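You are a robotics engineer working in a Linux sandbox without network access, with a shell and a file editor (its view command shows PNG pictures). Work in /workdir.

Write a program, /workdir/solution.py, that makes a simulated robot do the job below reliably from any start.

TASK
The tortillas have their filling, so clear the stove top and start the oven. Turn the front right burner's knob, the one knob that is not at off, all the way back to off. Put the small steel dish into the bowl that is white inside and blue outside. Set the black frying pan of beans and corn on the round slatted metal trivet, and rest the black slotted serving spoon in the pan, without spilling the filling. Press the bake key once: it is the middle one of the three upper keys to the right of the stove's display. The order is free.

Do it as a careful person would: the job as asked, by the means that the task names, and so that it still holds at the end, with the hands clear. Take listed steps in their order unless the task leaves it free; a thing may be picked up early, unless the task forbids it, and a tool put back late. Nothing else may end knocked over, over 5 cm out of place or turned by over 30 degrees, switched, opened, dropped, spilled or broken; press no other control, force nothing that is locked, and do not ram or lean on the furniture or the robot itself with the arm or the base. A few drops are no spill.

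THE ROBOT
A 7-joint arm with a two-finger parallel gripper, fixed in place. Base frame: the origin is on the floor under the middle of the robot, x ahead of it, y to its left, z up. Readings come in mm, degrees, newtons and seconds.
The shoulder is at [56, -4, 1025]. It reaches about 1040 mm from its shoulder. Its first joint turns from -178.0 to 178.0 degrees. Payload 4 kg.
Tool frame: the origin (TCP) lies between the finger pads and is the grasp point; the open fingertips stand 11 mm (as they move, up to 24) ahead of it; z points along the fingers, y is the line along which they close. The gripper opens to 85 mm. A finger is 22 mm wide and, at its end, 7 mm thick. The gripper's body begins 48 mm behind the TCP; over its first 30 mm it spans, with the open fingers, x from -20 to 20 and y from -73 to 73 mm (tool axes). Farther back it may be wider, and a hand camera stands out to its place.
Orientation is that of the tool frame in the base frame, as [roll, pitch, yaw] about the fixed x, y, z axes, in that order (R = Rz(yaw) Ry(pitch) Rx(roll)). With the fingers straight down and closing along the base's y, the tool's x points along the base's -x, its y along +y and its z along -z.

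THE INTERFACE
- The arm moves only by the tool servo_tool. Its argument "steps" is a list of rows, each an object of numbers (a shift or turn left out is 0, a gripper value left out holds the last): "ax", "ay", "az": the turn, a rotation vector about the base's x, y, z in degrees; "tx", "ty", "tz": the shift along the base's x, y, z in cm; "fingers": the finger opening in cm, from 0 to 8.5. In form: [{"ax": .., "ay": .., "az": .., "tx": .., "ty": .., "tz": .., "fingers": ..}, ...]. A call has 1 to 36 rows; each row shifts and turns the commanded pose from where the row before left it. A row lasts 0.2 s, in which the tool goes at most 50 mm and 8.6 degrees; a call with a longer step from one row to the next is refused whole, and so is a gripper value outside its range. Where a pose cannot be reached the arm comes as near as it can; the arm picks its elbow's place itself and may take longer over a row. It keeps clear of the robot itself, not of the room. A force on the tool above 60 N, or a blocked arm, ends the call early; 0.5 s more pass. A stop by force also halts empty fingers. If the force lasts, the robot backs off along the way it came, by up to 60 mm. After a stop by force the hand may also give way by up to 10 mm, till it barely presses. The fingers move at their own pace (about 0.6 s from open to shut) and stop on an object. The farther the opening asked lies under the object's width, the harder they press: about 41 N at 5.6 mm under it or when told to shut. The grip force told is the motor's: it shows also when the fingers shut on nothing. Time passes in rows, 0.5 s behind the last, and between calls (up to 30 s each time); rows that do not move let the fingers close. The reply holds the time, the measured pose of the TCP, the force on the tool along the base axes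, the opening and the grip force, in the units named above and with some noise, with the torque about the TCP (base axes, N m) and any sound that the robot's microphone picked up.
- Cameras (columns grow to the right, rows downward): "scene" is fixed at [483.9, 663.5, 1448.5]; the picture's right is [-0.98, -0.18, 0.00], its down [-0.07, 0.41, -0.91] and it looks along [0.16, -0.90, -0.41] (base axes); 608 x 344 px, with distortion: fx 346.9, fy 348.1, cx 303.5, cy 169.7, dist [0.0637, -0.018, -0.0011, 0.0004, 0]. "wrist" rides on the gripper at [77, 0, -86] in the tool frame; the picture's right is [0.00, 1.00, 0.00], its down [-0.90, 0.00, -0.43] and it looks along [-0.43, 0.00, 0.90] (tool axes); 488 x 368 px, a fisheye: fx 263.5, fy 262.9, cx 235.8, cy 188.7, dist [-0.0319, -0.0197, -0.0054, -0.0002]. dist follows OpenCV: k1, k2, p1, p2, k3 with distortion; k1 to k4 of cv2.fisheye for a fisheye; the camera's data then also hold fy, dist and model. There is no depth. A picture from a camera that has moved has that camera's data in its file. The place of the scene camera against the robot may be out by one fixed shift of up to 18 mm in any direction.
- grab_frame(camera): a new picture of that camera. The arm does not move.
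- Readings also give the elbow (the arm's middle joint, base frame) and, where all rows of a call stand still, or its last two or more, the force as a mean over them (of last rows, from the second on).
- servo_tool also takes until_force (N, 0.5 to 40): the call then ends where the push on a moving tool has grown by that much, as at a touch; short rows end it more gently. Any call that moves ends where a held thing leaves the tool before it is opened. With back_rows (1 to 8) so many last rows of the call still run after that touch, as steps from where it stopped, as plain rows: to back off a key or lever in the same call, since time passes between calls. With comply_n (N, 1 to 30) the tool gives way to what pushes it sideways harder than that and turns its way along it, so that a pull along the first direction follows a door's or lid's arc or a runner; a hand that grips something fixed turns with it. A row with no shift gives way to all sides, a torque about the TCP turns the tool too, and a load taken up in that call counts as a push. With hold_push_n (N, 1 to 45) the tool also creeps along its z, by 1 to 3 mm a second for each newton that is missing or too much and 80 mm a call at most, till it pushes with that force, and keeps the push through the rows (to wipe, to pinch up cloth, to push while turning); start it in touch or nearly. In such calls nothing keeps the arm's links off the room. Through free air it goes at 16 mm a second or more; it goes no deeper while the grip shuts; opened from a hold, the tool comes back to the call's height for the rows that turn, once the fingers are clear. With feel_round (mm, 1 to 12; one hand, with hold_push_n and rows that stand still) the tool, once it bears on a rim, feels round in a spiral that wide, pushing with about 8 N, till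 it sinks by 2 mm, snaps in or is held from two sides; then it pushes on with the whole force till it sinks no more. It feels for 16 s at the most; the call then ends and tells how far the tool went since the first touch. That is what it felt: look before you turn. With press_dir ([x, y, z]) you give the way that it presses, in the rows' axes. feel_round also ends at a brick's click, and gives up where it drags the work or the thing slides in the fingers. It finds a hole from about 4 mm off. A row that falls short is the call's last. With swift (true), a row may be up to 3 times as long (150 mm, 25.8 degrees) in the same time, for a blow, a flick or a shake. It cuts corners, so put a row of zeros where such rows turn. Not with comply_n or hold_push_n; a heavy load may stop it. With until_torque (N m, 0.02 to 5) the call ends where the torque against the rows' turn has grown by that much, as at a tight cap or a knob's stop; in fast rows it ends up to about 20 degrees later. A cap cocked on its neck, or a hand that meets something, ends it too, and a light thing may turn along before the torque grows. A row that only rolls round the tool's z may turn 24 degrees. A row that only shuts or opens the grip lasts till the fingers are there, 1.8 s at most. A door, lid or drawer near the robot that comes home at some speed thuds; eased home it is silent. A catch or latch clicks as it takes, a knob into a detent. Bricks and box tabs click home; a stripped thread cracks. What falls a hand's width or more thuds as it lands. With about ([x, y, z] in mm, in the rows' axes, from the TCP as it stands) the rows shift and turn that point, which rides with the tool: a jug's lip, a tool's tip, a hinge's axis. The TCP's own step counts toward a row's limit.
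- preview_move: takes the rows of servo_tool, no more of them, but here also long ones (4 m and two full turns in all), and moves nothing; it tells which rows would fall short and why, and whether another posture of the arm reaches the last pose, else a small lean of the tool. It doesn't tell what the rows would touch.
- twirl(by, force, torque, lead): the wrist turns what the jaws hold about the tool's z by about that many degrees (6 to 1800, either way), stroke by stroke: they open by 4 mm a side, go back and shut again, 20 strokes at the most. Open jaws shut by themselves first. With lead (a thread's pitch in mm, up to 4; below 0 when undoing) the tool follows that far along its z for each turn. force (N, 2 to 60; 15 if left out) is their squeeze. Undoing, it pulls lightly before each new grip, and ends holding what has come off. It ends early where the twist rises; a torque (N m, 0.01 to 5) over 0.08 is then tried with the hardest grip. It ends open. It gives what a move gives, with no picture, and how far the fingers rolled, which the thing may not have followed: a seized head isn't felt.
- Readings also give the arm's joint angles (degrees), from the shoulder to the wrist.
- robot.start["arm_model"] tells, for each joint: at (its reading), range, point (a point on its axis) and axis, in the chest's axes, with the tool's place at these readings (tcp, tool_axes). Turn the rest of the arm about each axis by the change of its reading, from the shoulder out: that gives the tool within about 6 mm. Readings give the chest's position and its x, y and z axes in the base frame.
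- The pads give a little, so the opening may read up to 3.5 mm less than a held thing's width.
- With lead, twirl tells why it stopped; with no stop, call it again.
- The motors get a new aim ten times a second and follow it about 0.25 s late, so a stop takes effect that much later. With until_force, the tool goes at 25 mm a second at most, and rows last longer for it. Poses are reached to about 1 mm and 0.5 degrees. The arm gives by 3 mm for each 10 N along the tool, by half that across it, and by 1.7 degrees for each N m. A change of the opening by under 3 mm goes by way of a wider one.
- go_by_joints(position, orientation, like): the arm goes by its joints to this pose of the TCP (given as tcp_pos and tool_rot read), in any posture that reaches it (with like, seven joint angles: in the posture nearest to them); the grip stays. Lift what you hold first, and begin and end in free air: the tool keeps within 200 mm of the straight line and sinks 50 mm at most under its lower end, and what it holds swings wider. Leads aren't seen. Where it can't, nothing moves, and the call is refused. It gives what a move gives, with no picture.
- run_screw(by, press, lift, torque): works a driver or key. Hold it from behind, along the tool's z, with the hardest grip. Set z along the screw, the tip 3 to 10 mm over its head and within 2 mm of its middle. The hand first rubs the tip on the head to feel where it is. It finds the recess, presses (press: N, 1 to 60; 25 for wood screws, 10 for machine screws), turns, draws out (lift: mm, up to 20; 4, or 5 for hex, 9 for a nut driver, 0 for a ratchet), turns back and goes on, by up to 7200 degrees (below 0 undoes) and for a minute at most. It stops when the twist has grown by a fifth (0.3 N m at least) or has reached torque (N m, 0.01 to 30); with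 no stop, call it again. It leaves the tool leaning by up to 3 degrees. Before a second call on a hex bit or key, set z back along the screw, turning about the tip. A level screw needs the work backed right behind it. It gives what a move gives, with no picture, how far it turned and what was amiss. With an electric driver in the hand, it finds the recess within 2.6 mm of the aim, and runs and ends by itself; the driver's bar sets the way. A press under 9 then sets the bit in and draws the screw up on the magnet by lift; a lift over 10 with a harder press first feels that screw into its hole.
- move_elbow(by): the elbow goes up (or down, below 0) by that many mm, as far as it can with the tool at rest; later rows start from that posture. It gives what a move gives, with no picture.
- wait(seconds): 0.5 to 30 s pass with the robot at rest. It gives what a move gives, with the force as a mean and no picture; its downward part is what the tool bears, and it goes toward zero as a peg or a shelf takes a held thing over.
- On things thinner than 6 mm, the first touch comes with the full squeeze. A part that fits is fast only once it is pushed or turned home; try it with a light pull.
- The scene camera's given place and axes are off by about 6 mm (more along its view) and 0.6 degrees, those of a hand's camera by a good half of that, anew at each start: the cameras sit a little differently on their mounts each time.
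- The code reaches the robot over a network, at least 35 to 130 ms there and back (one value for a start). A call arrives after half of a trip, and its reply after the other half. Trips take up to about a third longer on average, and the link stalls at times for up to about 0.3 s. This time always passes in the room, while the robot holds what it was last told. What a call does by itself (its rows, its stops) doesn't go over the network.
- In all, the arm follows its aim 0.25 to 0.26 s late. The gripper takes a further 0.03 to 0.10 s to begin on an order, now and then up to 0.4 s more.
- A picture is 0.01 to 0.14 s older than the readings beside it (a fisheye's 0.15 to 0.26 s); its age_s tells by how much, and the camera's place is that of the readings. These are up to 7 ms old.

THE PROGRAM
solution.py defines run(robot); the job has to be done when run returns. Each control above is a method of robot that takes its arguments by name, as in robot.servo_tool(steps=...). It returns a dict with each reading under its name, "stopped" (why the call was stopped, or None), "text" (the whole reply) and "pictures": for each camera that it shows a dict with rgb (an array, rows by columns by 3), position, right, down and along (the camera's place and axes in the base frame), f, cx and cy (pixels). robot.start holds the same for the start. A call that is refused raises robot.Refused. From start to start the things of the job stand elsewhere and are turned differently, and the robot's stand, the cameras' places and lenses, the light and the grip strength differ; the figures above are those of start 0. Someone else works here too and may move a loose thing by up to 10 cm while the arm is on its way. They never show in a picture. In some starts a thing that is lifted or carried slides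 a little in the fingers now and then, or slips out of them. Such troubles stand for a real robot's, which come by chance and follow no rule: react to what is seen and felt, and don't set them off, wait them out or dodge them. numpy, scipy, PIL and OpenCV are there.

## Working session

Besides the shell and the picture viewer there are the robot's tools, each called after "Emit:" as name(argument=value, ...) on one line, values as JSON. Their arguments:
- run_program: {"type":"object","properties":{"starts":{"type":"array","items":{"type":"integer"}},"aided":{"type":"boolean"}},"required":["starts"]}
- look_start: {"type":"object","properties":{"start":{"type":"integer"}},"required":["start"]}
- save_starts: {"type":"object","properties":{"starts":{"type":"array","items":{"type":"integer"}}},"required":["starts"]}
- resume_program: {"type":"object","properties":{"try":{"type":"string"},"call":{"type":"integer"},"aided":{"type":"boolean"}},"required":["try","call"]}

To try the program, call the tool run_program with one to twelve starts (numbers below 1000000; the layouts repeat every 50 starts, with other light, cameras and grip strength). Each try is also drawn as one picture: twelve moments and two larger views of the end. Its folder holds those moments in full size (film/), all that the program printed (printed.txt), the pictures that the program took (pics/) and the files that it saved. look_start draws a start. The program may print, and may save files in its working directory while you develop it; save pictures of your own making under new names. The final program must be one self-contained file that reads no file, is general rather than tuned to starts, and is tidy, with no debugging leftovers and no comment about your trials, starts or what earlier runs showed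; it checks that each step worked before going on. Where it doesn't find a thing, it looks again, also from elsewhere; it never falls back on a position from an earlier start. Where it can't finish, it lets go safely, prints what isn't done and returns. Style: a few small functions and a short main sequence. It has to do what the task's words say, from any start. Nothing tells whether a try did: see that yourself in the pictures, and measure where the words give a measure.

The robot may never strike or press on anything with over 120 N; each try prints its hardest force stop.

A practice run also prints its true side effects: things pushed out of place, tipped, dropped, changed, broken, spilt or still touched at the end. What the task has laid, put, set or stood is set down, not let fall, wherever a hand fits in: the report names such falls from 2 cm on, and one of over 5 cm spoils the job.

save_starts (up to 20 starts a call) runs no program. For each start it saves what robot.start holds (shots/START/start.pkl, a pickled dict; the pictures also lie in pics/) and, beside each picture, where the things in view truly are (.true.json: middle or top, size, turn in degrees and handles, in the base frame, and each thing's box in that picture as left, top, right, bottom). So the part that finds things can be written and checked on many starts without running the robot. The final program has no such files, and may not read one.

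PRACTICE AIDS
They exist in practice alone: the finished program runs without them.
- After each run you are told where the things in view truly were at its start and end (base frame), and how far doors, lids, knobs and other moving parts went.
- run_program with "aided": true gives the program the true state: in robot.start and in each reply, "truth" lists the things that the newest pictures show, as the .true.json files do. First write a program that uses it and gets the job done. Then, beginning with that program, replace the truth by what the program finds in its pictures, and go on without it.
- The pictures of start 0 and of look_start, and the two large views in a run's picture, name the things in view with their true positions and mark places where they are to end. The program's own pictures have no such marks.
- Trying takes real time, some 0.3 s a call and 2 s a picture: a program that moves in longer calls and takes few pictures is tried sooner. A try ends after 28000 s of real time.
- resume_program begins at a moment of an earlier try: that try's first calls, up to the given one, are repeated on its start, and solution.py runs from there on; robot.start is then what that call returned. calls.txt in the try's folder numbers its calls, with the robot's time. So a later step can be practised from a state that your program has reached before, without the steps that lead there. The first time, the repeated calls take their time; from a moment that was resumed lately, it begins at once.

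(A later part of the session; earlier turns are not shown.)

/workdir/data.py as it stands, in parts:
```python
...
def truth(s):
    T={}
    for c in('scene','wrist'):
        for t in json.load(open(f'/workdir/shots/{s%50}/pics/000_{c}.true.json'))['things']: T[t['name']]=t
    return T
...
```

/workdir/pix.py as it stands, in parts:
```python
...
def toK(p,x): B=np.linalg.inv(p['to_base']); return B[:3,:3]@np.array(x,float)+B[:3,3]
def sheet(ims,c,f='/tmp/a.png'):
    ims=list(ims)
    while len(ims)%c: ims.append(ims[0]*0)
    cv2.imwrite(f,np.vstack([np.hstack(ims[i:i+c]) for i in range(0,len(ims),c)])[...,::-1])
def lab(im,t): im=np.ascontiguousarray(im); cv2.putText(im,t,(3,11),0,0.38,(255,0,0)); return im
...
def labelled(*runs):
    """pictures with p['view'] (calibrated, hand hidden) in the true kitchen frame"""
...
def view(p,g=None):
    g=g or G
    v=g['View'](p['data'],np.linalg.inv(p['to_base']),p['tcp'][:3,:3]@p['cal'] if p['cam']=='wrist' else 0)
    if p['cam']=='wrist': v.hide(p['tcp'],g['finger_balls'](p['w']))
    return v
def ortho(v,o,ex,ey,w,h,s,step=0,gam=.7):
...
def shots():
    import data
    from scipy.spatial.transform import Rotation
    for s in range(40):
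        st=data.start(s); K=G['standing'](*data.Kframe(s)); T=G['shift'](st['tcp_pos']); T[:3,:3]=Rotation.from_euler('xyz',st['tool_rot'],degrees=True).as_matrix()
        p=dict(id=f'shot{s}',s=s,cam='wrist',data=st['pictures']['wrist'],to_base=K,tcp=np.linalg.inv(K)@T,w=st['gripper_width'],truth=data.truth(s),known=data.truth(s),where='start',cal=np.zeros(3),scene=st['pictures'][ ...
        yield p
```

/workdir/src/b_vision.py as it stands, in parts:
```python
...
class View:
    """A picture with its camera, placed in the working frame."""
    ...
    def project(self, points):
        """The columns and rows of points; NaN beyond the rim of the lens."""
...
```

```bash
cd /workdir && cat src/c_steps.py
```

```text
# ---------------------------------------------------------------- looking for things

def look_at(arm, place, distance, held=(), side=0):
    """Take a picture of a place from about that far, as steeply as the arm allows."""
    sight = turn(Y, 8 - CAMERA_TILT)[:3, 2]
    options = list(itertools.product((1, 0.85, 1.2), (-25, 0, 25), range(0, 61, 10), (0, 180)))
    poses = [pointing(place, arm.bearing(place) + swing, slant + (CAMERA_TILT - 8) * (1 if roll == 0 else -1), roll)
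             @ shift(-CAMERA - part * distance * sight) for part, swing, slant, roll in options]
    costs = [abs(slant - abs(side)) + 0.1 * abs(swing - side) + 30 * abs(part - 1) for part, swing, slant, _ in options]
    arm.begin([[pose] for pose in poses], 85, np.array(costs), held)
    return arm.picture()


def find(arm, spot, places, distance, held=()):
    """Look over the places in turn till the thing is spotted, then measure it from close by."""
    for side, place in itertools.product((0, 25), np.array(places, float)):
        view = look_at(arm, place, 1.3 * distance, held, side)
        pose = spot(view, place, 450)
        if pose is not None:
            pose = spot(look_at(arm, pose[:3, 3], distance, held, side), pose[:3, 3], 120)
        if pose is not None:
            return pose
    raise Trouble(f"the {spot.__name__[5:]} is not to be seen")


def find_pan(arm, places=([170, 0, 990], [30, -350, 980]), held=()):
    pan = find(arm, spot_pan, places, 380, held)
    note_pan(arm, pan)
    return pan


def find_bowl(arm, places=([60, -600, 950], [100, -780, 950]), held=()):
    bowl = find(arm, spot_bowl, places, 300, held)
    arm.things["bowl"] = apply(bowl, shell(BOWL, 4))
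    return bowl


def check_unmoved(arm, spot, pose):
    """A last look from where the hand is, just before it takes hold."""
    seen = spot(arm.picture(), pose[:3, 3], 120)
    if seen is not None and np.linalg.norm(seen[:2, 3] - pose[:2, 3]) > 8:
        raise Trouble(f"the {spot.__name__[5:]} has been moved")


# ---------------------------------------------------------------- taking and putting

def pick(arm, paths, costs, opening, spot, pose, width):
    """Take a thing along the best of the paths (over it, next to it, at it). Returns the path's number."""
    arm.grip(opening)
    number = arm.begin(paths, opening, costs)
    over, near, grasp = paths[number]
    arm.way_out = [near, over]
    arm.move(near)
    check_unmoved(arm, spot, pose)
    if arm.move(grasp, touch=6) and np.linalg.norm(arm.aim[:3, 3] - grasp[:3, 3]) > 6:
        raise Trouble("the fingers met something on the way in")
    arm.grip(0)
    arm.way_out, arm.taken_from = [], paths[number]
    arm.move(shift(30 * Z) @ arm.aim, step=10)
    arm.move(over)
    check_grip(arm, width)
    return number


def riding(in_hand, balls):
    """A held thing's balls (x, y, z, radius) in the tool frame."""
    return np.c_[apply(in_hand, balls[:, :3]), balls[:, 3]]


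def check_grip(arm, width):
    if arm.opening < width:
        arm.taken_from = None
        raise Trouble("the fingers are empty")


def put(arm, over, rest, opening, slack):
    """Lower the held thing from over its place till it rests, let go and draw back."""
    arm.way_out = [over]
    arm.move(shift(30 * Z) @ rest)
    if arm.move(shift(-slack * Z) @ rest, touch=2.5) and arm.aim[2, 3] > rest[2, 3] + 20:
        raise Trouble("something is in the way below")
    arm.grip(opening)
    arm.way_out, arm.taken_from = [], None
    arm.move(arm.aim @ shift(-25 * Z), step=10)
    arm.move(over)


def withdraw(arm):
    """After trouble: get the hand into free air, and put back what it holds."""
    way, arm.way_out = arm.way_out, []
    arm.move(*way)
    if arm.taken_from is not None and arm.opening > 2:
        over, _, grasp = arm.taken_from
        arm.begin([[over, grasp]], arm.opening)
        put(arm, over, grasp, arm.opening + 15, 3)
    arm.taken_from = None


# ---------------------------------------------------------------- the knob

def at_knob(knob, tilt, right, up):
    """Fingers down before the knob, their tips offset from the middle of its bar; higher up, farther out."""
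    out = np.interp(up, [8, 60, 190], [0, 25, 35])
    return pointing(knob - right * Y + up * KNOB_UP - out * X, 0, tilt, 180) @ shift([14, 0, -24])


def push_knob(arm, knob, tilt, angle):
    """Push the right end of the bar down with the shut fingers."""
    arc = [at_knob(knob, tilt, 7.5 + 14 * np.cos(a) + 6 * np.sin(a), 6 * np.cos(a) - 14 * np.sin(a))
           for a in np.radians(np.linspace(max(80 - angle, 0), 75, 6))]
    arm.grip(0)
    arm.move(at_knob(knob, tilt, 21, 40), shift(8 * KNOB_UP) @ arc[0])
    arm.move(*arc, touch=15)
    arm.move(at_knob(knob, tilt, 20, 0), at_knob(knob, tilt, 20, 40))


def pinch_knob(arm, knob, tilt):
    """Shut the fingers on the bar, which sets it upright."""
    arm.grip(56)
    arm.move(at_knob(knob, tilt, 0, 40))
    arm.move(at_knob(knob, tilt, 0, 8), at_knob(knob, tilt, 0, -14), touch=8)
    arm.grip(7)
    arm.load()
    arm.grip(40)
    arm.move(at_knob(knob, tilt, 0, 8))


def turn_knob_off(arm):
    tilts = np.array([4, 8, 12, 16, 20])
    paths = [[at_knob(KNOB, tilt, 0, up) for up in (190, 60, 8, -14)] for tilt in tilts]
    number = arm.begin(paths, 50, 2 * tilts)
    over, near = paths[number][:2]
    arm.way_out = [near, over]
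    for _ in range(5):
        arm.move(near)
        arm.grip(56)
        knob, angle = find_knob(arm)
        if angle < 5:
            return withdraw(arm)
        if angle > 28:
            push_knob(arm, knob, tilts[number], angle)
        else:
            pinch_knob(arm, knob, tilts[number])
    raise Trouble("the knob is not at off")


# ---------------------------------------------------------------- the dish

def rim_pinch(side, lean, flare=28):
    """A tool pose in the dish's frame that pinches its rim, leaning along the wall, camera up."""
    return (turn(Z, side) @ shift([-DISH_R, 0, DISH_H]) @ turn(Y, -flare) @ turn(X, lean) @ turn(X, 180)
            @ turn(Z, -90 * np.sign(lean)) @ shift(-13 * Z))


def pick_dish(arm, dish):
    """Pinch the dish's rim and lift it. Returns the dish's pose in the tool frame."""
    options = list(itertools.product(range(-180, 180, 10), (-50, -42, -35, 35, 42, 50), (28, 18)))
    pinches = [dish @ rim_pinch(*option) for option in options]
    paths = [[shift(90 * Z) @ pinch @ shift(-40 * Z), pinch @ shift(-40 * Z), pinch] for pinch in pinches]
    costs = np.array([abs(abs(lean) - 42) + 2 * (28 - flare) for _, lean, flare in options])
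    side, lean, _ = options[pick(arm, paths, costs, 22, spot_dish, dish, 1.5)]
    return np.linalg.inv(rim_pinch(side, lean))


def ways_into_bowl(arm, bowl, in_hand):
    """Paths that bring the held dish down into the bowl, and what each costs."""
    centre, wall = bowl[:3, 3], np.array(BOWL, float)
    points = apply(in_hand, shell(DISH, 10))
    paths, costs = [], []
    for swing, tilt, roll in itertools.product((-15, 0, 15), range(25, 65, 5), range(-50, 51, 10)):
        pose = pointing([0, 0, 0], arm.bearing(centre) + swing, tilt, roll)
        slope = np.degrees(np.arccos((pose @ in_hand)[2, 2]))
        for ahead in (0, 8) if slope < 36 else ():
            placed = shift(ahead * heading(arm.bearing(centre)) - apply(pose @ in_hand, DISH_H / 2 * Z)) @ pose
            spots = apply(placed, points)
            height = (np.interp(np.hypot(spots[:, 0], spots[:, 1]), *wall.T) - spots[:, 2]).max()
            for spare in (0, 8, 16):
                paths.append([shift(centre + (height + up) * Z) @ placed for up in (120, spare)])
                costs.append(2 * (height + 2 * spare) + 0.5 * slope)
    return paths, np.array(costs)


def dish_into_bowl(arm):
    bowl = find_bowl(arm)
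    if holds_dish(arm.picture(), bowl):
        return
    in_hand = pick_dish(arm, find(arm, spot_dish, DISH_PLACES, 250))
    held = riding(in_hand, np.c_[ring(DISH_R - 12, DISH_H / 2, 8), np.full(8, 12)])
    bowl = find_bowl(arm, [bowl[:3, 3]], held)
    paths, costs = ways_into_bowl(arm, bowl, in_hand)
    number, posture = arm.plan(paths, 10, costs)
    over, rest = paths[number]
    arm.travel(over, posture, held)
    check_grip(arm, 1.5)
    put(arm, over, rest, 16, 4)
    bowl = find_bowl(arm, [bowl[:3, 3]])
    if not holds_dish(arm.picture(), bowl):
        raise Trouble("the dish is not in the bowl")


# ---------------------------------------------------------------- the spoon

def pick_spoon(arm, spoon):
    """Pinch the spoon's shaft where it balances and lift it. Returns its pose in the tool frame."""
    options = list(itertools.product(range(-50, 51, 10), range(-40, 41, 8), (0, 180)))
    pinches = [spoon @ shift(SPOON_GRIP) @ turn(X, across) @ pointing([0, 0, 0], 0, along, roll) @ shift(-14 * Z)
               for along, across, roll in options]
    paths = [[shift(70 * Z) @ pinch @ shift(-70 * Z), pinch @ shift(-50 * Z), pinch] for pinch in pinches]
    costs = np.array([0.3 * abs(along) + 1.5 * abs(across) for along, across, _ in options])
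    return np.linalg.inv(pinches[pick(arm, paths, costs, 36, spot_spoon, spoon, 5)]) @ spoon


def spoon_into_pan(arm):
    pan = find_pan(arm)
    if holds_spoon(arm.picture(), pan):
        return
    in_hand = pick_spoon(arm, find(arm, spot_spoon, SPOON_PLACES, 330))
    held = riding(in_hand, SPOON)
    pan = find_pan(arm, [pan[:3, 3] + PAN_H * Z], held)
    sides = np.arange(-30, 76, 15)
    rests = [pan @ turn(Z, side) @ SPOON_AT_REST @ np.linalg.inv(in_hand) for side in sides]
    number, posture = arm.plan([[shift(130 * Z) @ rest, rest] for rest in rests], 25, 0.5 * np.abs(sides - 45))
    over = shift(130 * Z) @ rests[number]
    arm.travel(over, posture, held)
    check_grip(arm, 5)
    put(arm, over, rests[number], 30, 10)
    pan = find_pan(arm, [pan[:3, 3] + PAN_H * Z])
    if not holds_spoon(arm.picture(), pan):
        raise Trouble("the spoon is not in the pan")


# ---------------------------------------------------------------- the pan

def hook(pan, roll, back=0.0, up=0.0):
    """The open hand lying level across the pan's handle, its fingers rolled up from level by that angle.

    Rolled to HOOKED, one finger bears the handle from below and the other holds its end down.
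    """
    return shift(up * Z) @ pan @ shift(HOOK + (8 - back) * Y) @ turn(Y, -roll) @ pointing([0, 0, 0], 90, 90)


def carry_poses(pan, goal):
    """The pan's poses on its way, at the height from which it starts or at which it ends."""
    start, end = (shift((max(pan[2, 3], goal[2, 3]) - pose[2, 3]) * Z) @ pose for pose in (pan, goal))
    return [start] + between(start, end, np.linalg.norm(end[:3, 3] - start[:3, 3]) / 5.5 + 1e-3, 361)


def carry_path(pan, goal):
    return ([hook(pan, LOOSE, 45, 90), hook(pan, LOOSE, 45), hook(pan, LOOSE)]
            + [hook(pose, HOOKED, up=35) for pose in carry_poses(pan, goal)]
            + [hook(goal, HOOKED), hook(goal, LOOSE), hook(goal, LOOSE, 42), hook(goal, LOOSE, 42, 90)])


def plan_carry(arm, pan, trivet, twists):
    """How far to turn the pan where it stands, its pose on the trivet and the posture to begin in."""
    options, paths, costs = [], [], []
    for twist, handle in itertools.product(twists, range(-170, -60, 5)):
        goal = standing(trivet[:3, 3] + TRIVET_H * Z - 8 * heading(handle), handle)
        overhang = max(0, FURNITURE[0, 0] - apply(goal, HANDLE[-1, :3])[0])
        options.append((twist, goal))
        paths.append(carry_path(pan @ turn(Z, twist), goal))
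        costs.append(abs(twist) + 30 * (twist != 0) + 0.2 * overhang)
    in_hand = np.linalg.inv(hook(np.eye(4), HOOKED))
    burdens = np.outer([0] * 3 + [1] * 8 + [0] * 3, np.append(apply(in_hand, PAN_MIDDLE), PAN_WEIGHT))
    arm.forget("pan", "handle")
    try:
        number, posture = arm.plan(paths, 85, np.array(costs), riding(in_hand, HANDLE[-2:]), burdens)
    finally:
        note_pan(arm, pan)
    return *options[number], posture


def twist_pan(arm, pan, twist):
    """Turn the pan where it stands, by its handle pinched from above."""
    options = list(itertools.product((0, 15, 30), (0, 180)))
    paths = []
    for tilt, roll in options:
        pinch = shift(HOOK) @ pointing([0, 0, 0], 0, tilt, roll) @ shift(-8 * Z)
        arc = [pan @ turn(Z, part) @ pinch for part in np.linspace(0, twist, 7)]
        paths.append([shift(90 * Z) @ arc[0]] + arc + [shift(90 * Z) @ arc[-1]])
    arm.grip(65)
    arm.forget("handle")
    number, posture = arm.plan(paths, 65, np.array([tilt for tilt, _ in options]))
    note_pan(arm, pan)
    path = paths[number]
    arm.travel(path[0], posture)
    if not arm.move(path[1], touch=6):
        arm.grip(0)
        arm.move(*path[2:-1], step=10)
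        arm.grip(65)
    arm.move(shift(90 * Z) @ arm.aim)


def weight_borne(arm):
    return -arm.load()[0][2]


def set_pan_down(arm, pan):
    """Lower the hooked pan to that pose, ease the hook and draw the hand out."""
    arm.move(hook(pan, HOOKED - GIVE), step=5)
    arm.move(hook(pan, HOOKED), angle=1)
    arm.move(hook(pan, LOOSE), angle=3)
    for _ in range(3):
        if weight_borne(arm) > 3:
            pan = shift(-6 * Z) @ pan
            arm.move(hook(pan, LOOSE), step=3)
    arm.move(hook(pan, LOOSE, 42), hook(pan, LOOSE, 42, 90), step=15)
    note_pan(arm, pan)


def carry_pan(arm, pan, goal, posture):
    arm.grip(85)
    arm.travel(hook(pan, LOOSE, 45, 90), posture)
    arm.way_out = [hook(pan, LOOSE, 45), hook(pan, LOOSE, 45, 90)]
    arm.move(hook(pan, LOOSE, 45))
    arm.picture()
    if arm.move(hook(pan, LOOSE), touch=5):
        raise Trouble("the fingers met the pan's handle on the way in")
    arm.way_out, standing_at = [], pan
    try:
        arm.move(hook(pan, HOOKED), angle=3)
        arm.move(hook(pan, HOOKED - GIVE, up=8), angle=1)
        for number, pose in enumerate(carry_poses(pan, goal)):
            arm.move(hook(pose, HOOKED - GIVE, up=38), step=12 if number else 6, angle=2)
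            arm.picture()
            arm.picture("scene")
            if weight_borne(arm) < 0.6 * PAN_WEIGHT:
                raise Trouble("the pan does not hang in the hand")
            standing_at = pose
        standing_at = goal
    finally:
        set_pan_down(arm, standing_at)


def pan_onto_trivet(arm):
    pan = find_pan(arm)
    trivet = find(arm, spot_trivet, TRIVET_PLACES, 300)
    twist, goal, posture = plan_carry(arm, pan, trivet, (0, -20, -10, 10, 15, 20, 25, 30, 35, 40))
    if twist:
        twist_pan(arm, pan, twist)
        pan = find_pan(arm)
        trivet = find(arm, spot_trivet, [trivet[:3, 3]], 300)
        _, goal, posture = plan_carry(arm, pan, trivet, (0,))
    carry_pan(arm, pan, goal, posture)
    pan = find_pan(arm, [goal[:3, 3] + PAN_H * Z])
    print("pan off", pan[:3, 3] - goal[:3, 3])
    look_at(arm, goal[:3, 3], 330, side=30)


# ---------------------------------------------------------------- the key

def at_key(key, gap, swing, tilt, roll):
    """The shut fingers held askew, so that one corner of their tips stands before the key."""
    pose = pointing(key - gap * KEY_AXIS, swing, tilt, roll)
    return pose @ shift(-np.sign(KEY_AXIS @ pose[:3, :3]) * [10.5, 7, 24])


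def press_bake_key(arm):
    if arm.key_touched:
        raise Trouble("the key may have been pressed, and is not pressed again")
    options = list(itertools.product((18, -18, 26, -26), (60, 68), (0, 180)))
    paths = [[at_key(KEY, gap, *slant) for gap in (110, 12, -15)] for slant in options]
    slant = options[arm.begin(paths, 0, np.array([abs(swing) + tilt + roll / 10 for swing, tilt, roll in options]))]
    arm.way_out = [at_key(KEY, 110, *slant)]
    arm.grip(50)
    arm.move(at_key(KEY, 45, *slant))
    key = find_key(arm)
    arm.grip(0)
    arm.move(at_key(key, 9, *slant))
    arm.key_touched = True
    heard = arm.press(KEY_AXIS, 6)
    arm.move(at_key(key, 25, *slant))
    withdraw(arm)
    if "click" not in heard:
        arm.key_touched = False
        raise Trouble("the key did not click")


# ---------------------------------------------------------------- the job

def attempt(arm, step, tries=4):
    """Do a step, beginning it anew after trouble. Returns whether it is done."""
    for _ in range(tries):
        try:
            step(arm)
            return True
        except Trouble as trouble:
            print(f"{step.__name__}: {trouble}")
        try:
            withdraw(arm)
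        except Trouble as trouble:
            print(f"withdrawing: {trouble}")
    return False


def run(robot):
    arm = Arm(robot)
    steps = [turn_knob_off, dish_into_bowl, spoon_into_pan, pan_onto_trivet, press_bake_key]
    if attempt(arm, find_kitchen):
        steps = [step for step in steps if not attempt(arm, step)]
    print("Not done: " + ", ".join(step.__name__ for step in steps) if steps else "All done.")
```

```bash
cd /workdir && cat src/d_dev.py src/e_truth.py; cat pix.py ev.py rep.py
```

```text
# ---- development only: logging and picture store
import pickle as _pk, sys as _sys
np.set_printoptions(suppress=True, precision=1, linewidth=200)
_LOG=open('log.txt','w'); _PICS=[]; _TRUTH={}; _NEW={}
def _log(*a): print(*a,file=_LOG,flush=True)
def _where():
    f=_sys._getframe(2); n=[]
    while f and f.f_code.co_name not in('run','_run0','attempt'):
        if not f.f_code.co_name.startswith(('_','<')): n.append(f'{f.f_code.co_name}:{f.f_lineno}')
        f=f.f_back
    return '<'.join(n[:5])
def _P(r):
    p=shift(r['tcp_pos']); p[:3,:3]=Rotation.from_euler('xyz',r['tool_rot'],degrees=True).as_matrix(); return p
class _Rob:
    def __init__(s,r): s._r=r; s.start=r.start; s.Refused=r.Refused; s.n=0; s.arm=None; s._t(r.start)
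    def _t(s,r):
        if r.get('pictures'): _NEW.clear()
        for t in r.get('truth') or []: _TRUTH[t['name']]=_NEW[t['name']]=t
    def __getattr__(s,name):
        def call(**k):
            s.n+=1
            try: r=getattr(s._r,name)(**k)
            except s.Refused as e: _log(s.n,name,'REFUSED',e,{a:np.round(b).tolist() for a,b in k.items() if a!='steps'},_where()); raise
            s._t(r); A=s.arm; B=A.to_base
            if name=='grab_frame':
                _PICS.append(dict(n=s.n,where=_where(),cam=k['camera'],data=r['pictures'][k['camera']],to_base=B.copy(),tcp=A.pose,w=A.opening,truth=dict(_NEW) if r.get('truth') else None,known=dict(_TRUTH),err=A.camera_error.copy()))
                _log(s.n,'PIC',len(_PICS)-1,k['camera'],_where())
            elif 'tcp_pos' in r:
                known={'stopped','text','clock','tcp_pos','tool_rot','force','moment','gripper_width','grasp_force','joint angles','elbow',"joints allow a turn about the tool's z of",'chest position','chest axes','truth','pictures','mean force','stops so far'}
                _log(s.n,name[:5],'t%.0f'%r['clock'],apply(np.linalg.inv(B),r['tcp_pos']),'e',*[v.round(0).astype(int) for v in difference(A.aim,np.linalg.inv(B)@_P(r))] if name=='wait' else '','F',np.array(r['force'])@B[:3,:3],'M',np.round(np.array(r['moment'])@B[:3,:3],2).tolist(),'w',r['gripper_width'],r['grasp_force'],'q',np.round(r['joint angles']).astype(int),(r['stopped'] or '')[:70],{a:b for a,b in r.items() if a not in known and not a.startswith('stopped in')} or '',_where())
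            return r
        return call
def _tinit(s,*a): Exception.__init__(s,*a); _log('## TROUBLE',*a,_where())
Trouble.__init__=_tinit
_init0=Arm.__init__
def _init(s,robot): robot.arm=s; _init0(s,robot)
Arm.__init__=_init
_run0=run
def run(robot):
    try: _run0(_Rob(robot))
    finally: _pk.dump(_PICS,open('pics.pkl','wb'))
# ---- development only: finders from the truth
_ARM=[]
def _K(p): return apply(np.linalg.inv(_ARM[0].to_base),p)
def _az(): return azimuth_of(_ARM[0].to_base[:3,0])
def find_kitchen(arm):
    _ARM[:]=[arm]
    k=_TRUTH['front right burner knob']; arm.work_in(standing([*k['centre'][:2],0],round(azimuth_of(-np.array(k['axis']))/45)*45))
    if arm.pose[2,3]<1200: arm.move(shift(100*Z)@arm.aim)
    note_pan(arm,standing([176,51,946],-95))
def _c(t): return _K(t.get('centre',t.get('top')))
def find_knob(arm): arm.picture(); a=_TRUTH['front right burner knob']['now']; _log('## knob',a); return KNOB,a
def find_key(arm): arm.picture(); return KEY
def _get(*names):
    for n in names:
        if n in _NEW: _log('## seen',n,_c(_NEW[n]),_NEW[n].get('yaw')); return _NEW[n]
def spot_dish(view,near,reach):
    t=_get('small steel dish')
    if t: p=_c(t); return shift([p[0],p[1],p[2]-11])
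def spot_bowl(view,near,reach):
    t=_get('leftover bowl','cereal bowl')
    if t: p=_c(t); return shift([p[0],p[1],COUNTER_Z])
def spot_trivet(view,near,reach):
    t=_get('trivet')
    if t: p=_c(t); return shift([p[0],p[1],COUNTER_Z])
def spot_spoon(view,near,reach):
    t=_get('black slotted spoon')
    if t: p=_c(t); h=_K(t['handles'][0]); return standing([p[0],p[1],COUNTER_Z],azimuth_of(p-h))
def spot_pan(view,near,reach):
    t=_get('frying pan')
    if t:
        p=_c(t); h=_K(t['handles'][0]); a=azimuth_of(h-p)+8.7
        return standing([0,0,0],0)@standing([p[0],p[1],p[2]-53],a)@standing([-96.3,-3.6,0],-5)
def holds_dish(view,bowl):
    t=_get('small steel dish'); return bool(t) and np.linalg.norm(_c(t)[:2]-bowl[:2,3])<40
def holds_spoon(view,pan):
    t=_get('black slotted spoon'); return bool(t) and np.linalg.norm(_c(t)[:2]-pan[:2,3])<140
"""labelled pictures from the runs"""
import pickle,glob,numpy as np,cv2
def pics(*runs):
    for r in runs:
        for d in sorted(glob.glob(f'/workdir/runs/{r}*')):
            try: P=pickle.load(open(d+'/pics.pkl','rb'))
            except Exception: continue
            for i,p in enumerate(P): p['id']=f"{d.split('/')[-1].replace('_start','s')}.{i}"; yield p
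def toK(p,x): B=np.linalg.inv(p['to_base']); return B[:3,:3]@np.array(x,float)+B[:3,3]
def sheet(ims,c,f='/tmp/a.png'):
    ims=list(ims)
    while len(ims)%c: ims.append(ims[0]*0)
    cv2.imwrite(f,np.vstack([np.hstack(ims[i:i+c]) for i in range(0,len(ims),c)])[...,::-1])
def lab(im,t): im=np.ascontiguousarray(im); cv2.putText(im,t,(3,11),0,0.38,(255,0,0)); return im
import os,offline
np.set_printoptions(suppress=True,precision=1,linewidth=200)
G=offline.load('a_core','b_vision')
def cal(p):
    v=G['View'](p['data'],np.linalg.inv(p['to_base']@p['tcp']),0)
    pl,sc=G['fingertips'](p['w']).fit(v,G['grid']([0,0,0,0],[10,10,12,0],[2,2,2,0]),[2,2,2,0])
    return -pl[:3],sc
def labelled(*runs):
    """pictures with p['view'] (calibrated, hand hidden) in the true kitchen frame"""
    import data
    C=pickle.load(open('/workdir/cal.pkl','rb')) if os.path.exists('/workdir/cal.pkl') else {}
    by={}
    for p in pics(*runs): by.setdefault(p['id'].split('.')[0],[]).append(p)
    for r,L in by.items():
        s=int(r.split('s')[1])
        if s not in C:
            E=[cal(p) for p in L if p['cam']=='wrist' and p['w']>45 and any(k in p['where'] for k in('find_key','find_bowl','calibrate'))][:8]
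            C[s]=np.median([e for e,sc in E if sc>.55],0); pickle.dump(C,open('/workdir/cal.pkl','wb'))
        K=G['standing'](*data.Kframe(s))
        for p in L:
            p['tcp']=np.linalg.inv(K)@p['to_base']@p['tcp']; p['to_base']=K; p['s']=s; p['cal']=C[s]
            yield p
def view(p,g=None):
    g=g or G
    v=g['View'](p['data'],np.linalg.inv(p['to_base']),p['tcp'][:3,:3]@p['cal'] if p['cam']=='wrist' else 0)
    if p['cam']=='wrist': v.hide(p['tcp'],g['finger_balls'](p['w']))
    return v
def ortho(v,o,ex,ey,w,h,s,step=0,gam=.7):
    u,t=np.meshgrid((np.arange(w)-(w-1)/2)*s,(np.arange(h)-(h-1)/2)*s)
    c,r=np.nan_to_num(v.project(np.asarray(o,float)+u[...,None]*np.asarray(ex,float)+t[...,None]*np.asarray(ey,float)),nan=-9)
    im=cv2.remap(v.data['rgb'],c.astype(np.float32),r.astype(np.float32),cv2.INTER_CUBIC); im=(255*(im/255.)**gam).astype(np.uint8)
    if step:
        for k in range(-60,61):
            a=int(round(k*step/s+(w-1)/2)); b=int(round(k*step/s+(h-1)/2))
            if k%2==0: cv2.putText(im,str(k*step),(a-10,h-4),0,0.3,(255,0,0)); cv2.putText(im,str(k*step),(2,b+3),0,0.3,(255,0,0))
            for j in range(-60,61): cv2.circle(im,(a,int(round(j*step/s+(h-1)/2))),1,(0,255,0) if k and j else (255,0,0),-1)
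    return im
def overlay(v,pts=(),S=1,col=(255,0,0),im=None,mask=True):
    if im is None:
        im=v.data['rgb'].copy()
        if mask: im[v.hidden>0]=im[v.hidden>0]//2+np.array([0,60,0],np.uint8)
        im=cv2.resize(im,None,fx=S,fy=S,interpolation=cv2.INTER_CUBIC)
    if len(pts):
      for q in np.transpose(v.project(np.asarray(pts,float))):
        if np.isfinite(q[0]): cv2.circle(im,tuple(np.round((q+.5)*S-.5).astype(int)),1,col,-1)
    return im
def shots():
    import data
    from scipy.spatial.transform import Rotation
    for s in range(40):
        st=data.start(s); K=G['standing'](*data.Kframe(s)); T=G['shift'](st['tcp_pos']); T[:3,:3]=Rotation.from_euler('xyz',st['tool_rot'],degrees=True).as_matrix()
        p=dict(id=f'shot{s}',s=s,cam='wrist',data=st['pictures']['wrist'],to_base=K,tcp=np.linalg.inv(K)@T,w=st['gripper_width'],truth=data.truth(s),known=data.truth(s),where='start',cal=np.zeros(3),scene=st['pictures']['scene'])
        yield p
"""ev.py thing runs... : run a spotter on labelled pictures"""
from pix import *
import time,sys,data
globals().update(G)
def pic(pl,sc,l): pic.sc=sc; pic.l=l; return standing(pl[:3],pl[3])
G['pose_if_clear']=pic
thing=sys.argv[1]; NAME=dict(dish='small steel dish',bowl='leftover bowl',trivet='trivet',spoon='black slotted spoon',pan='frying pan')[thing]
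def true(p):
    t=(p['truth'] or {}).get(NAME) or p['known'].get(NAME)
    if not t: return None
    c=toK(p,t.get('centre',t.get('top'))); az=0
    if thing=='spoon': az=azimuth_of(c-toK(p,t['handles'][0]))
    if thing=='pan':
        a=t['yaw']-azimuth_of(p['to_base'][:3,0]); c=apply(standing(c,a),[-98,0,-53]); az=a-5.5
    return c,az
rows=[]; t0=time.time(); last=None
for p in labelled(*sys.argv[3:]):
    if p['cam']!='wrist' or 'look_at' not in p['where'] and 'check_un' not in p['where']: continue
    import re
    if not re.search(sys.argv[2],p['where']): continue
    key=(p['s'],*p['tcp'][:3,3].round(-1))
    if key in [r[-1] for r in rows]: continue
    tr=true(p); v=view(p)
    d=v.axes[2]; near=v.position+d*(930-v.position[2])/d[2]
    try: T=G['spot_'+thing](v,near,450)
    except Exception as e: print(p['id'],repr(e)); continue
    if T is None: continue
    e=np.append(T[:3,3]-tr[0],wrap(azimuth_of(T[:3,0])-tr[1])*(thing in('spoon','pan'))) if tr else np.full(4,999.)
    c=tr[0] if tr else near; off=np.degrees(np.arccos(unit(c-v.position)@d)); slant=np.degrees(np.arccos(-unit(c-v.position)[2]))
    rows.append((p['id'],pic.sc,e,np.linalg.norm(c-v.position),off,slant,c,T[:3,3],key))
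ok=[r for r in rows if np.linalg.norm(r[2][:2])<12 and abs(r[2][3])<8]; bad=[r for r in rows if not any(r is o for o in ok)]
print(thing,len(rows),'%.1fs each'%((time.time()-t0)/len(rows)),'limit',pic.l,'right',len(ok),'scores',np.percentile([r[1]*100 for r in ok],[0,10,25,50,100]))
E=np.array([r[2] for r in ok if r[1]>pic.l and r[3]<420]); print('close err mean',E.mean(0),'sd',E.std(0),'max',np.abs(E).max(0))
f=lambda r:'%s %.2f e%s d%.0f off%.0f sl%.0f true%s got%s'%(r[0],r[1],r[2].round(),*r[3:6],r[6].round(),r[7][:2].round())
print('worst false:'); [print(' ',f(r)) for r in sorted(bad,key=lambda r:-r[1])[:5]]
print('missed in view:'); [print(' ',f(r)) for r in sorted([r for r in rows if r[4]<28 and (r[1]<pic.l+.05 or any(r is b for b in bad))],key=lambda r:r[3])[:8]]
"""rep.py RUN : short report of a run's logs"""
import sys,glob,re
for d in sorted(glob.glob(f'/workdir/runs/{sys.argv[1]}*')):
    L=open(d+'/log.txt').read().split('\n')
    print(d.split('/')[-1],'refused',sum('REFUSED' in l for l in L),'knob',[l.split()[2] for l in L if l.startswith('## knob')],'heard',[(l.split()[0],re.search(r"'heard': '([^']*)",l).group(1),l.split('<')[-1][:12]) for l in L if "'heard'" in l])
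```

```bash
cd /workdir; cat data.py offline.py; ls runs; cat shots/0/pics/000_wrist.true.json | head -c 3000
```

```text
# NOTES (keep updated)
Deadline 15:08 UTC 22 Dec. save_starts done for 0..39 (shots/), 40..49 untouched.
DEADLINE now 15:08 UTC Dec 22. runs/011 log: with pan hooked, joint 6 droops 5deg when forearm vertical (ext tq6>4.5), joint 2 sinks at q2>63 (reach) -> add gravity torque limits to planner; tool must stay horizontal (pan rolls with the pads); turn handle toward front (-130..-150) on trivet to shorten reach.
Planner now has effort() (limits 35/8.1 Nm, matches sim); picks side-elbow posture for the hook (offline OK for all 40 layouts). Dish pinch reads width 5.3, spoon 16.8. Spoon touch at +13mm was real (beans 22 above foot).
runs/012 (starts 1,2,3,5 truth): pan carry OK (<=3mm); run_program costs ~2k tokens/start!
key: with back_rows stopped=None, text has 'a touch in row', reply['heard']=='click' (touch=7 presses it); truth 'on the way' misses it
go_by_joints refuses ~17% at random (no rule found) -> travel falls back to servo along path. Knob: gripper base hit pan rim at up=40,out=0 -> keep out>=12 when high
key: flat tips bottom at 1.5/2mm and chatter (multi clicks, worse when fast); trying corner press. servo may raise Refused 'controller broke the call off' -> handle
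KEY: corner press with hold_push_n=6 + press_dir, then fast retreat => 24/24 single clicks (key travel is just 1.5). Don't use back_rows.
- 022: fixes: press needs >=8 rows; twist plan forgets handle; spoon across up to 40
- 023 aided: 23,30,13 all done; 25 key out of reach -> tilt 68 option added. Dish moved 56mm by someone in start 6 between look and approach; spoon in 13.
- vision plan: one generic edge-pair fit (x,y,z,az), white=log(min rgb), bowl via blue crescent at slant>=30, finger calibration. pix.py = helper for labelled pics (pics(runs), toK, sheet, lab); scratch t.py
import json,pickle,numpy as np
from base import *
def truth(s):
    T={}
    for c in('scene','wrist'):
        for t in json.load(open(f'/workdir/shots/{s%50}/pics/000_{c}.true.json'))['things']: T[t['name']]=t
    return T
def Kframe(s):
    T=truth(s); k=T['front right burner knob']; a=round(np.degrees(np.arctan2(-k['axis'][1],-k['axis'][0]))/45)*45
    return np.array([k['centre'][0],k['centre'][1],0.]),a
def start(s): return pickle.load(open(f'/workdir/shots/{s}/start.pkl','rb'))
def toK(s,p):
    o,a=Kframe(s); return (np.array(p,float)-o)@Rz(a)
"""fake robot for offline planning tests"""
import numpy as np, pickle, data
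def load(*parts):
    g={}
    exec(compile('\n'.join(open(f'/workdir/src/{p}.py').read() for p in parts),'sol','exec'),g); return g
class Fake:
    class Refused(Exception): pass
    def __init__(s,n): s.start=data.start(n%50)
def arm(g,n):
    A=g['Arm'](Fake(n)); o,a=data.Kframe(n); A.work_in(g['standing'](o,a)); return A
002_start1
004_start0
005_start2
006_start2
007_start2
008_start0
009_start1
010_start1
011_start1
012_start1
012_start2
012_start3
012_start5
013_start3
014_start3
015_start3
016_start23
016_start3
016_start7
017_start3
018_start3
019_start3
020_start3
021_start3
022_start13
022_start15
022_start23
022_start25
022_start30
022_start6
023_start13
023_start23
023_start25
023_start30
{"time_s": 0.0, "things": [{"name": "front right burner knob", "centre": [371.0, -105.0, 838.0], "handles": [[358.0, -105.0, 839.0]], "moves": "turns", "axis": [-0.99, 0.0, 0.13], "pivot": [383.0, -105.0, 836.0], "now": 90.0, "shut_open": [0.0, 180.0], "box": [284, 135, 309, 157]}, {"name": "small steel dish", "centre": [768.0, 145.0, 924.0], "size": [86.0, 84.0, 23.0], "yaw": -164.0, "tilt": 0, "foot_top_z": [912.0, 936.0]}, {"name": "frying pan", "centre": [551.0, -150.0, 999.0], "size": [514.0, 312.0, 106.0], "yaw": -90.0, "tilt": 0, "foot_top_z": [946.0, 1052.0], "handles": [[525.0, -320.0, 1035.0]], "box": [144, 187, 400, 308]}, {"name": "trivet", "centre": [377.0, -551.0, 924.0], "size": [180.0, 180.0, 18.0], "yaw": 31.0, "tilt": 0, "foot_top_z": [915.0, 933.0], "box": [49, 120, 122, 208]}, {"name": "black slotted spoon", "centre": [630.0, -515.0, 930.0], "size": [346.0, 82.0, 32.0], "yaw": -90.0, "tilt": 0, "foot_top_z": [913.0, 947.0], "handles": [[630.0, -410.0, 929.0]], "box": [66, 246, 102, 273]}, {"name": "bake key", "centre": [960.0, 85.0, 1144.0], "handles": [[959.0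, 85.0, 1144.0]], "moves": "slides", "axis": [0.98, 0.0, -0.21], "now": -0.0, "shut_open": [0.0, 2.0]}]}
```

View /workdir/start0/pics/000_scene.png

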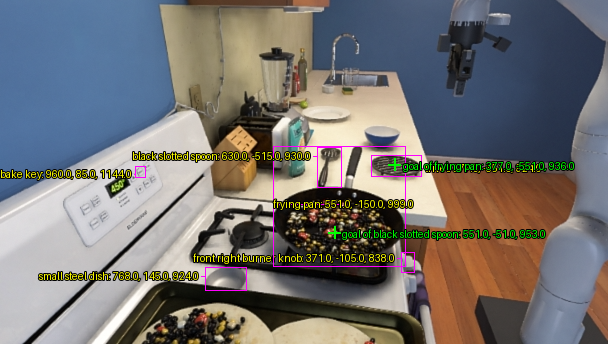

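View /workdir/start0/pics/000_wrist.png

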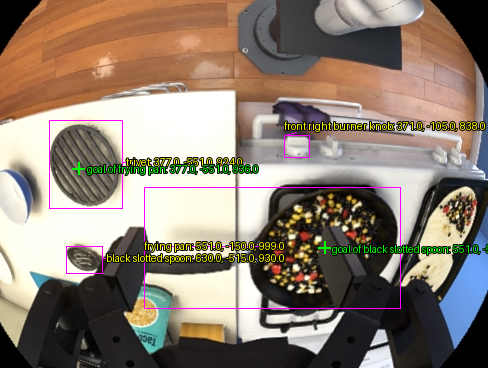

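```bash
cd /workdir
cat > t.py <<'E'
from pix import *
import data
globals().update(G)
L=[]
for p in shots():
    v=View(p['scene'],np.linalg.inv(p['to_base']),0); L.append([*v.position,*v.axes[2]*100,p['scene']['f']])
L=np.array(L); print(L.min(0),L.max(0))
ims=[]
by={}
for p in labelled('022','023'):
    if p['cam']=='scene': by.setdefault(p['id'].split('.')[0],[]).append(p)
for r,P in by.items():
    for p in (P[0],P[-1]):
        v=view(p); t=toK(p,p['known']['trivet']['centre']); c,rw=[int(a) for a in v.project(t)]
        im=np.pad(p['data']['rgb'],((100,100),(100,100),(0,0)))[rw+100-60:rw+100+40,c+100-70:c+100+70]
        ims.append(lab(cv2.resize(im,None,fx=2.5,fy=2.5,interpolation=cv2.INTER_CUBIC),p['id']))
sheet(ims[:16],4)
E
OMP_NUM_THREADS=1 timeout 300 python3 t.py
```

```text
[ -983.8 -1305.2  1310.1     4.7   -95.    -99.1   243.1] [ 172.9 1107.9 2088.3   85.2   87.7  -20.7  457.2]
```

View /tmp/a.png

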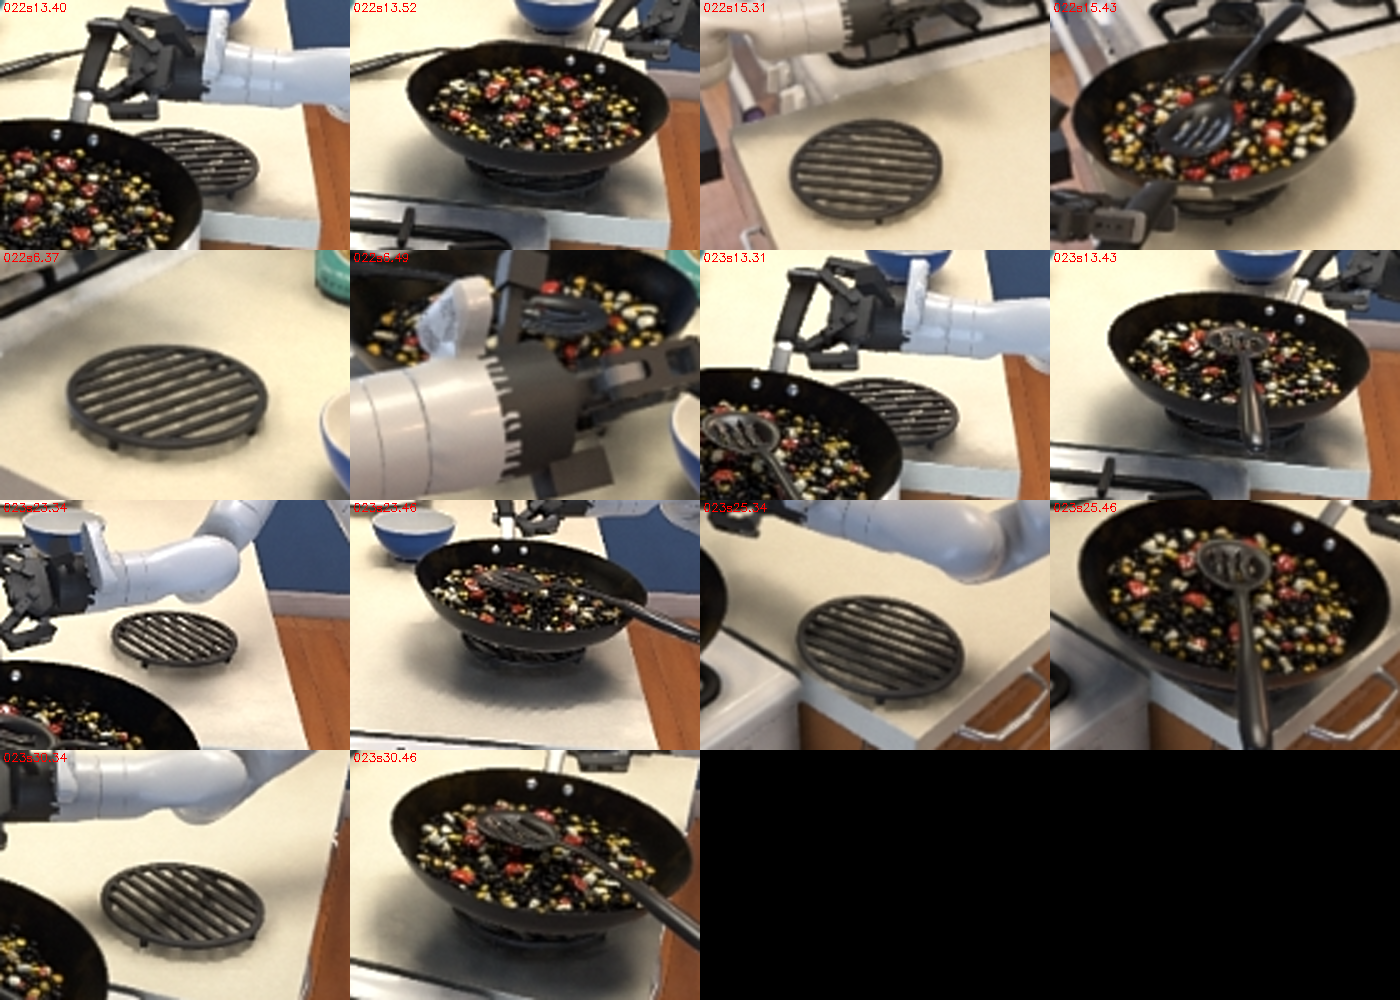

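```bash
cd /workdir && cat > t.py <<'E'
from pix import *
import data
globals().update(G)
print(set(data.truth(s)['front right burner knob']['now'] for s in range(40)))
ims=[];ims2=[]
for p in labelled('012','016','022','023'):
    w=p['where']
    if p['cam']=='wrist' and w.startswith('picture') and 'dish_into_bowl' in w.split('<')[1]:
        t=p['known'].get('leftover bowl') or p['known'].get('cereal bowl'); c=toK(p,t['centre']); v=view(p)
        ims.append(lab(ortho(v,[c[0],c[1],945],-Y,-X,150,150,1.3,gam=1),p['id']))
    if p['cam']=='wrist' and w.startswith('picture') and 'spoon_into_pan' in w.split('<')[1]:
        v=view(p); ims2.append(lab(ortho(v,[150,80,1000],-Y,-X,250,250,2.2,gam=.7),p['id']))
print(len(ims),len(ims2))
sheet(ims[:27],9,'/tmp/a.png'); sheet(ims2[1::2][:10],5,'/tmp/b.png')
E
OMP_NUM_THREADS=1 timeout 300 python3 t.py
```

```text
{90.0}Traceback (most recent call last):
  File "/workdir/t.py", line 9, in <module>
    t=p['known'].get('leftover bowl') or p['known'].get('cereal bowl'); c=toK(p,t['centre']); v=view(p)
                                                                                ~^^^^^^^^^^
KeyError: 'centre'
```

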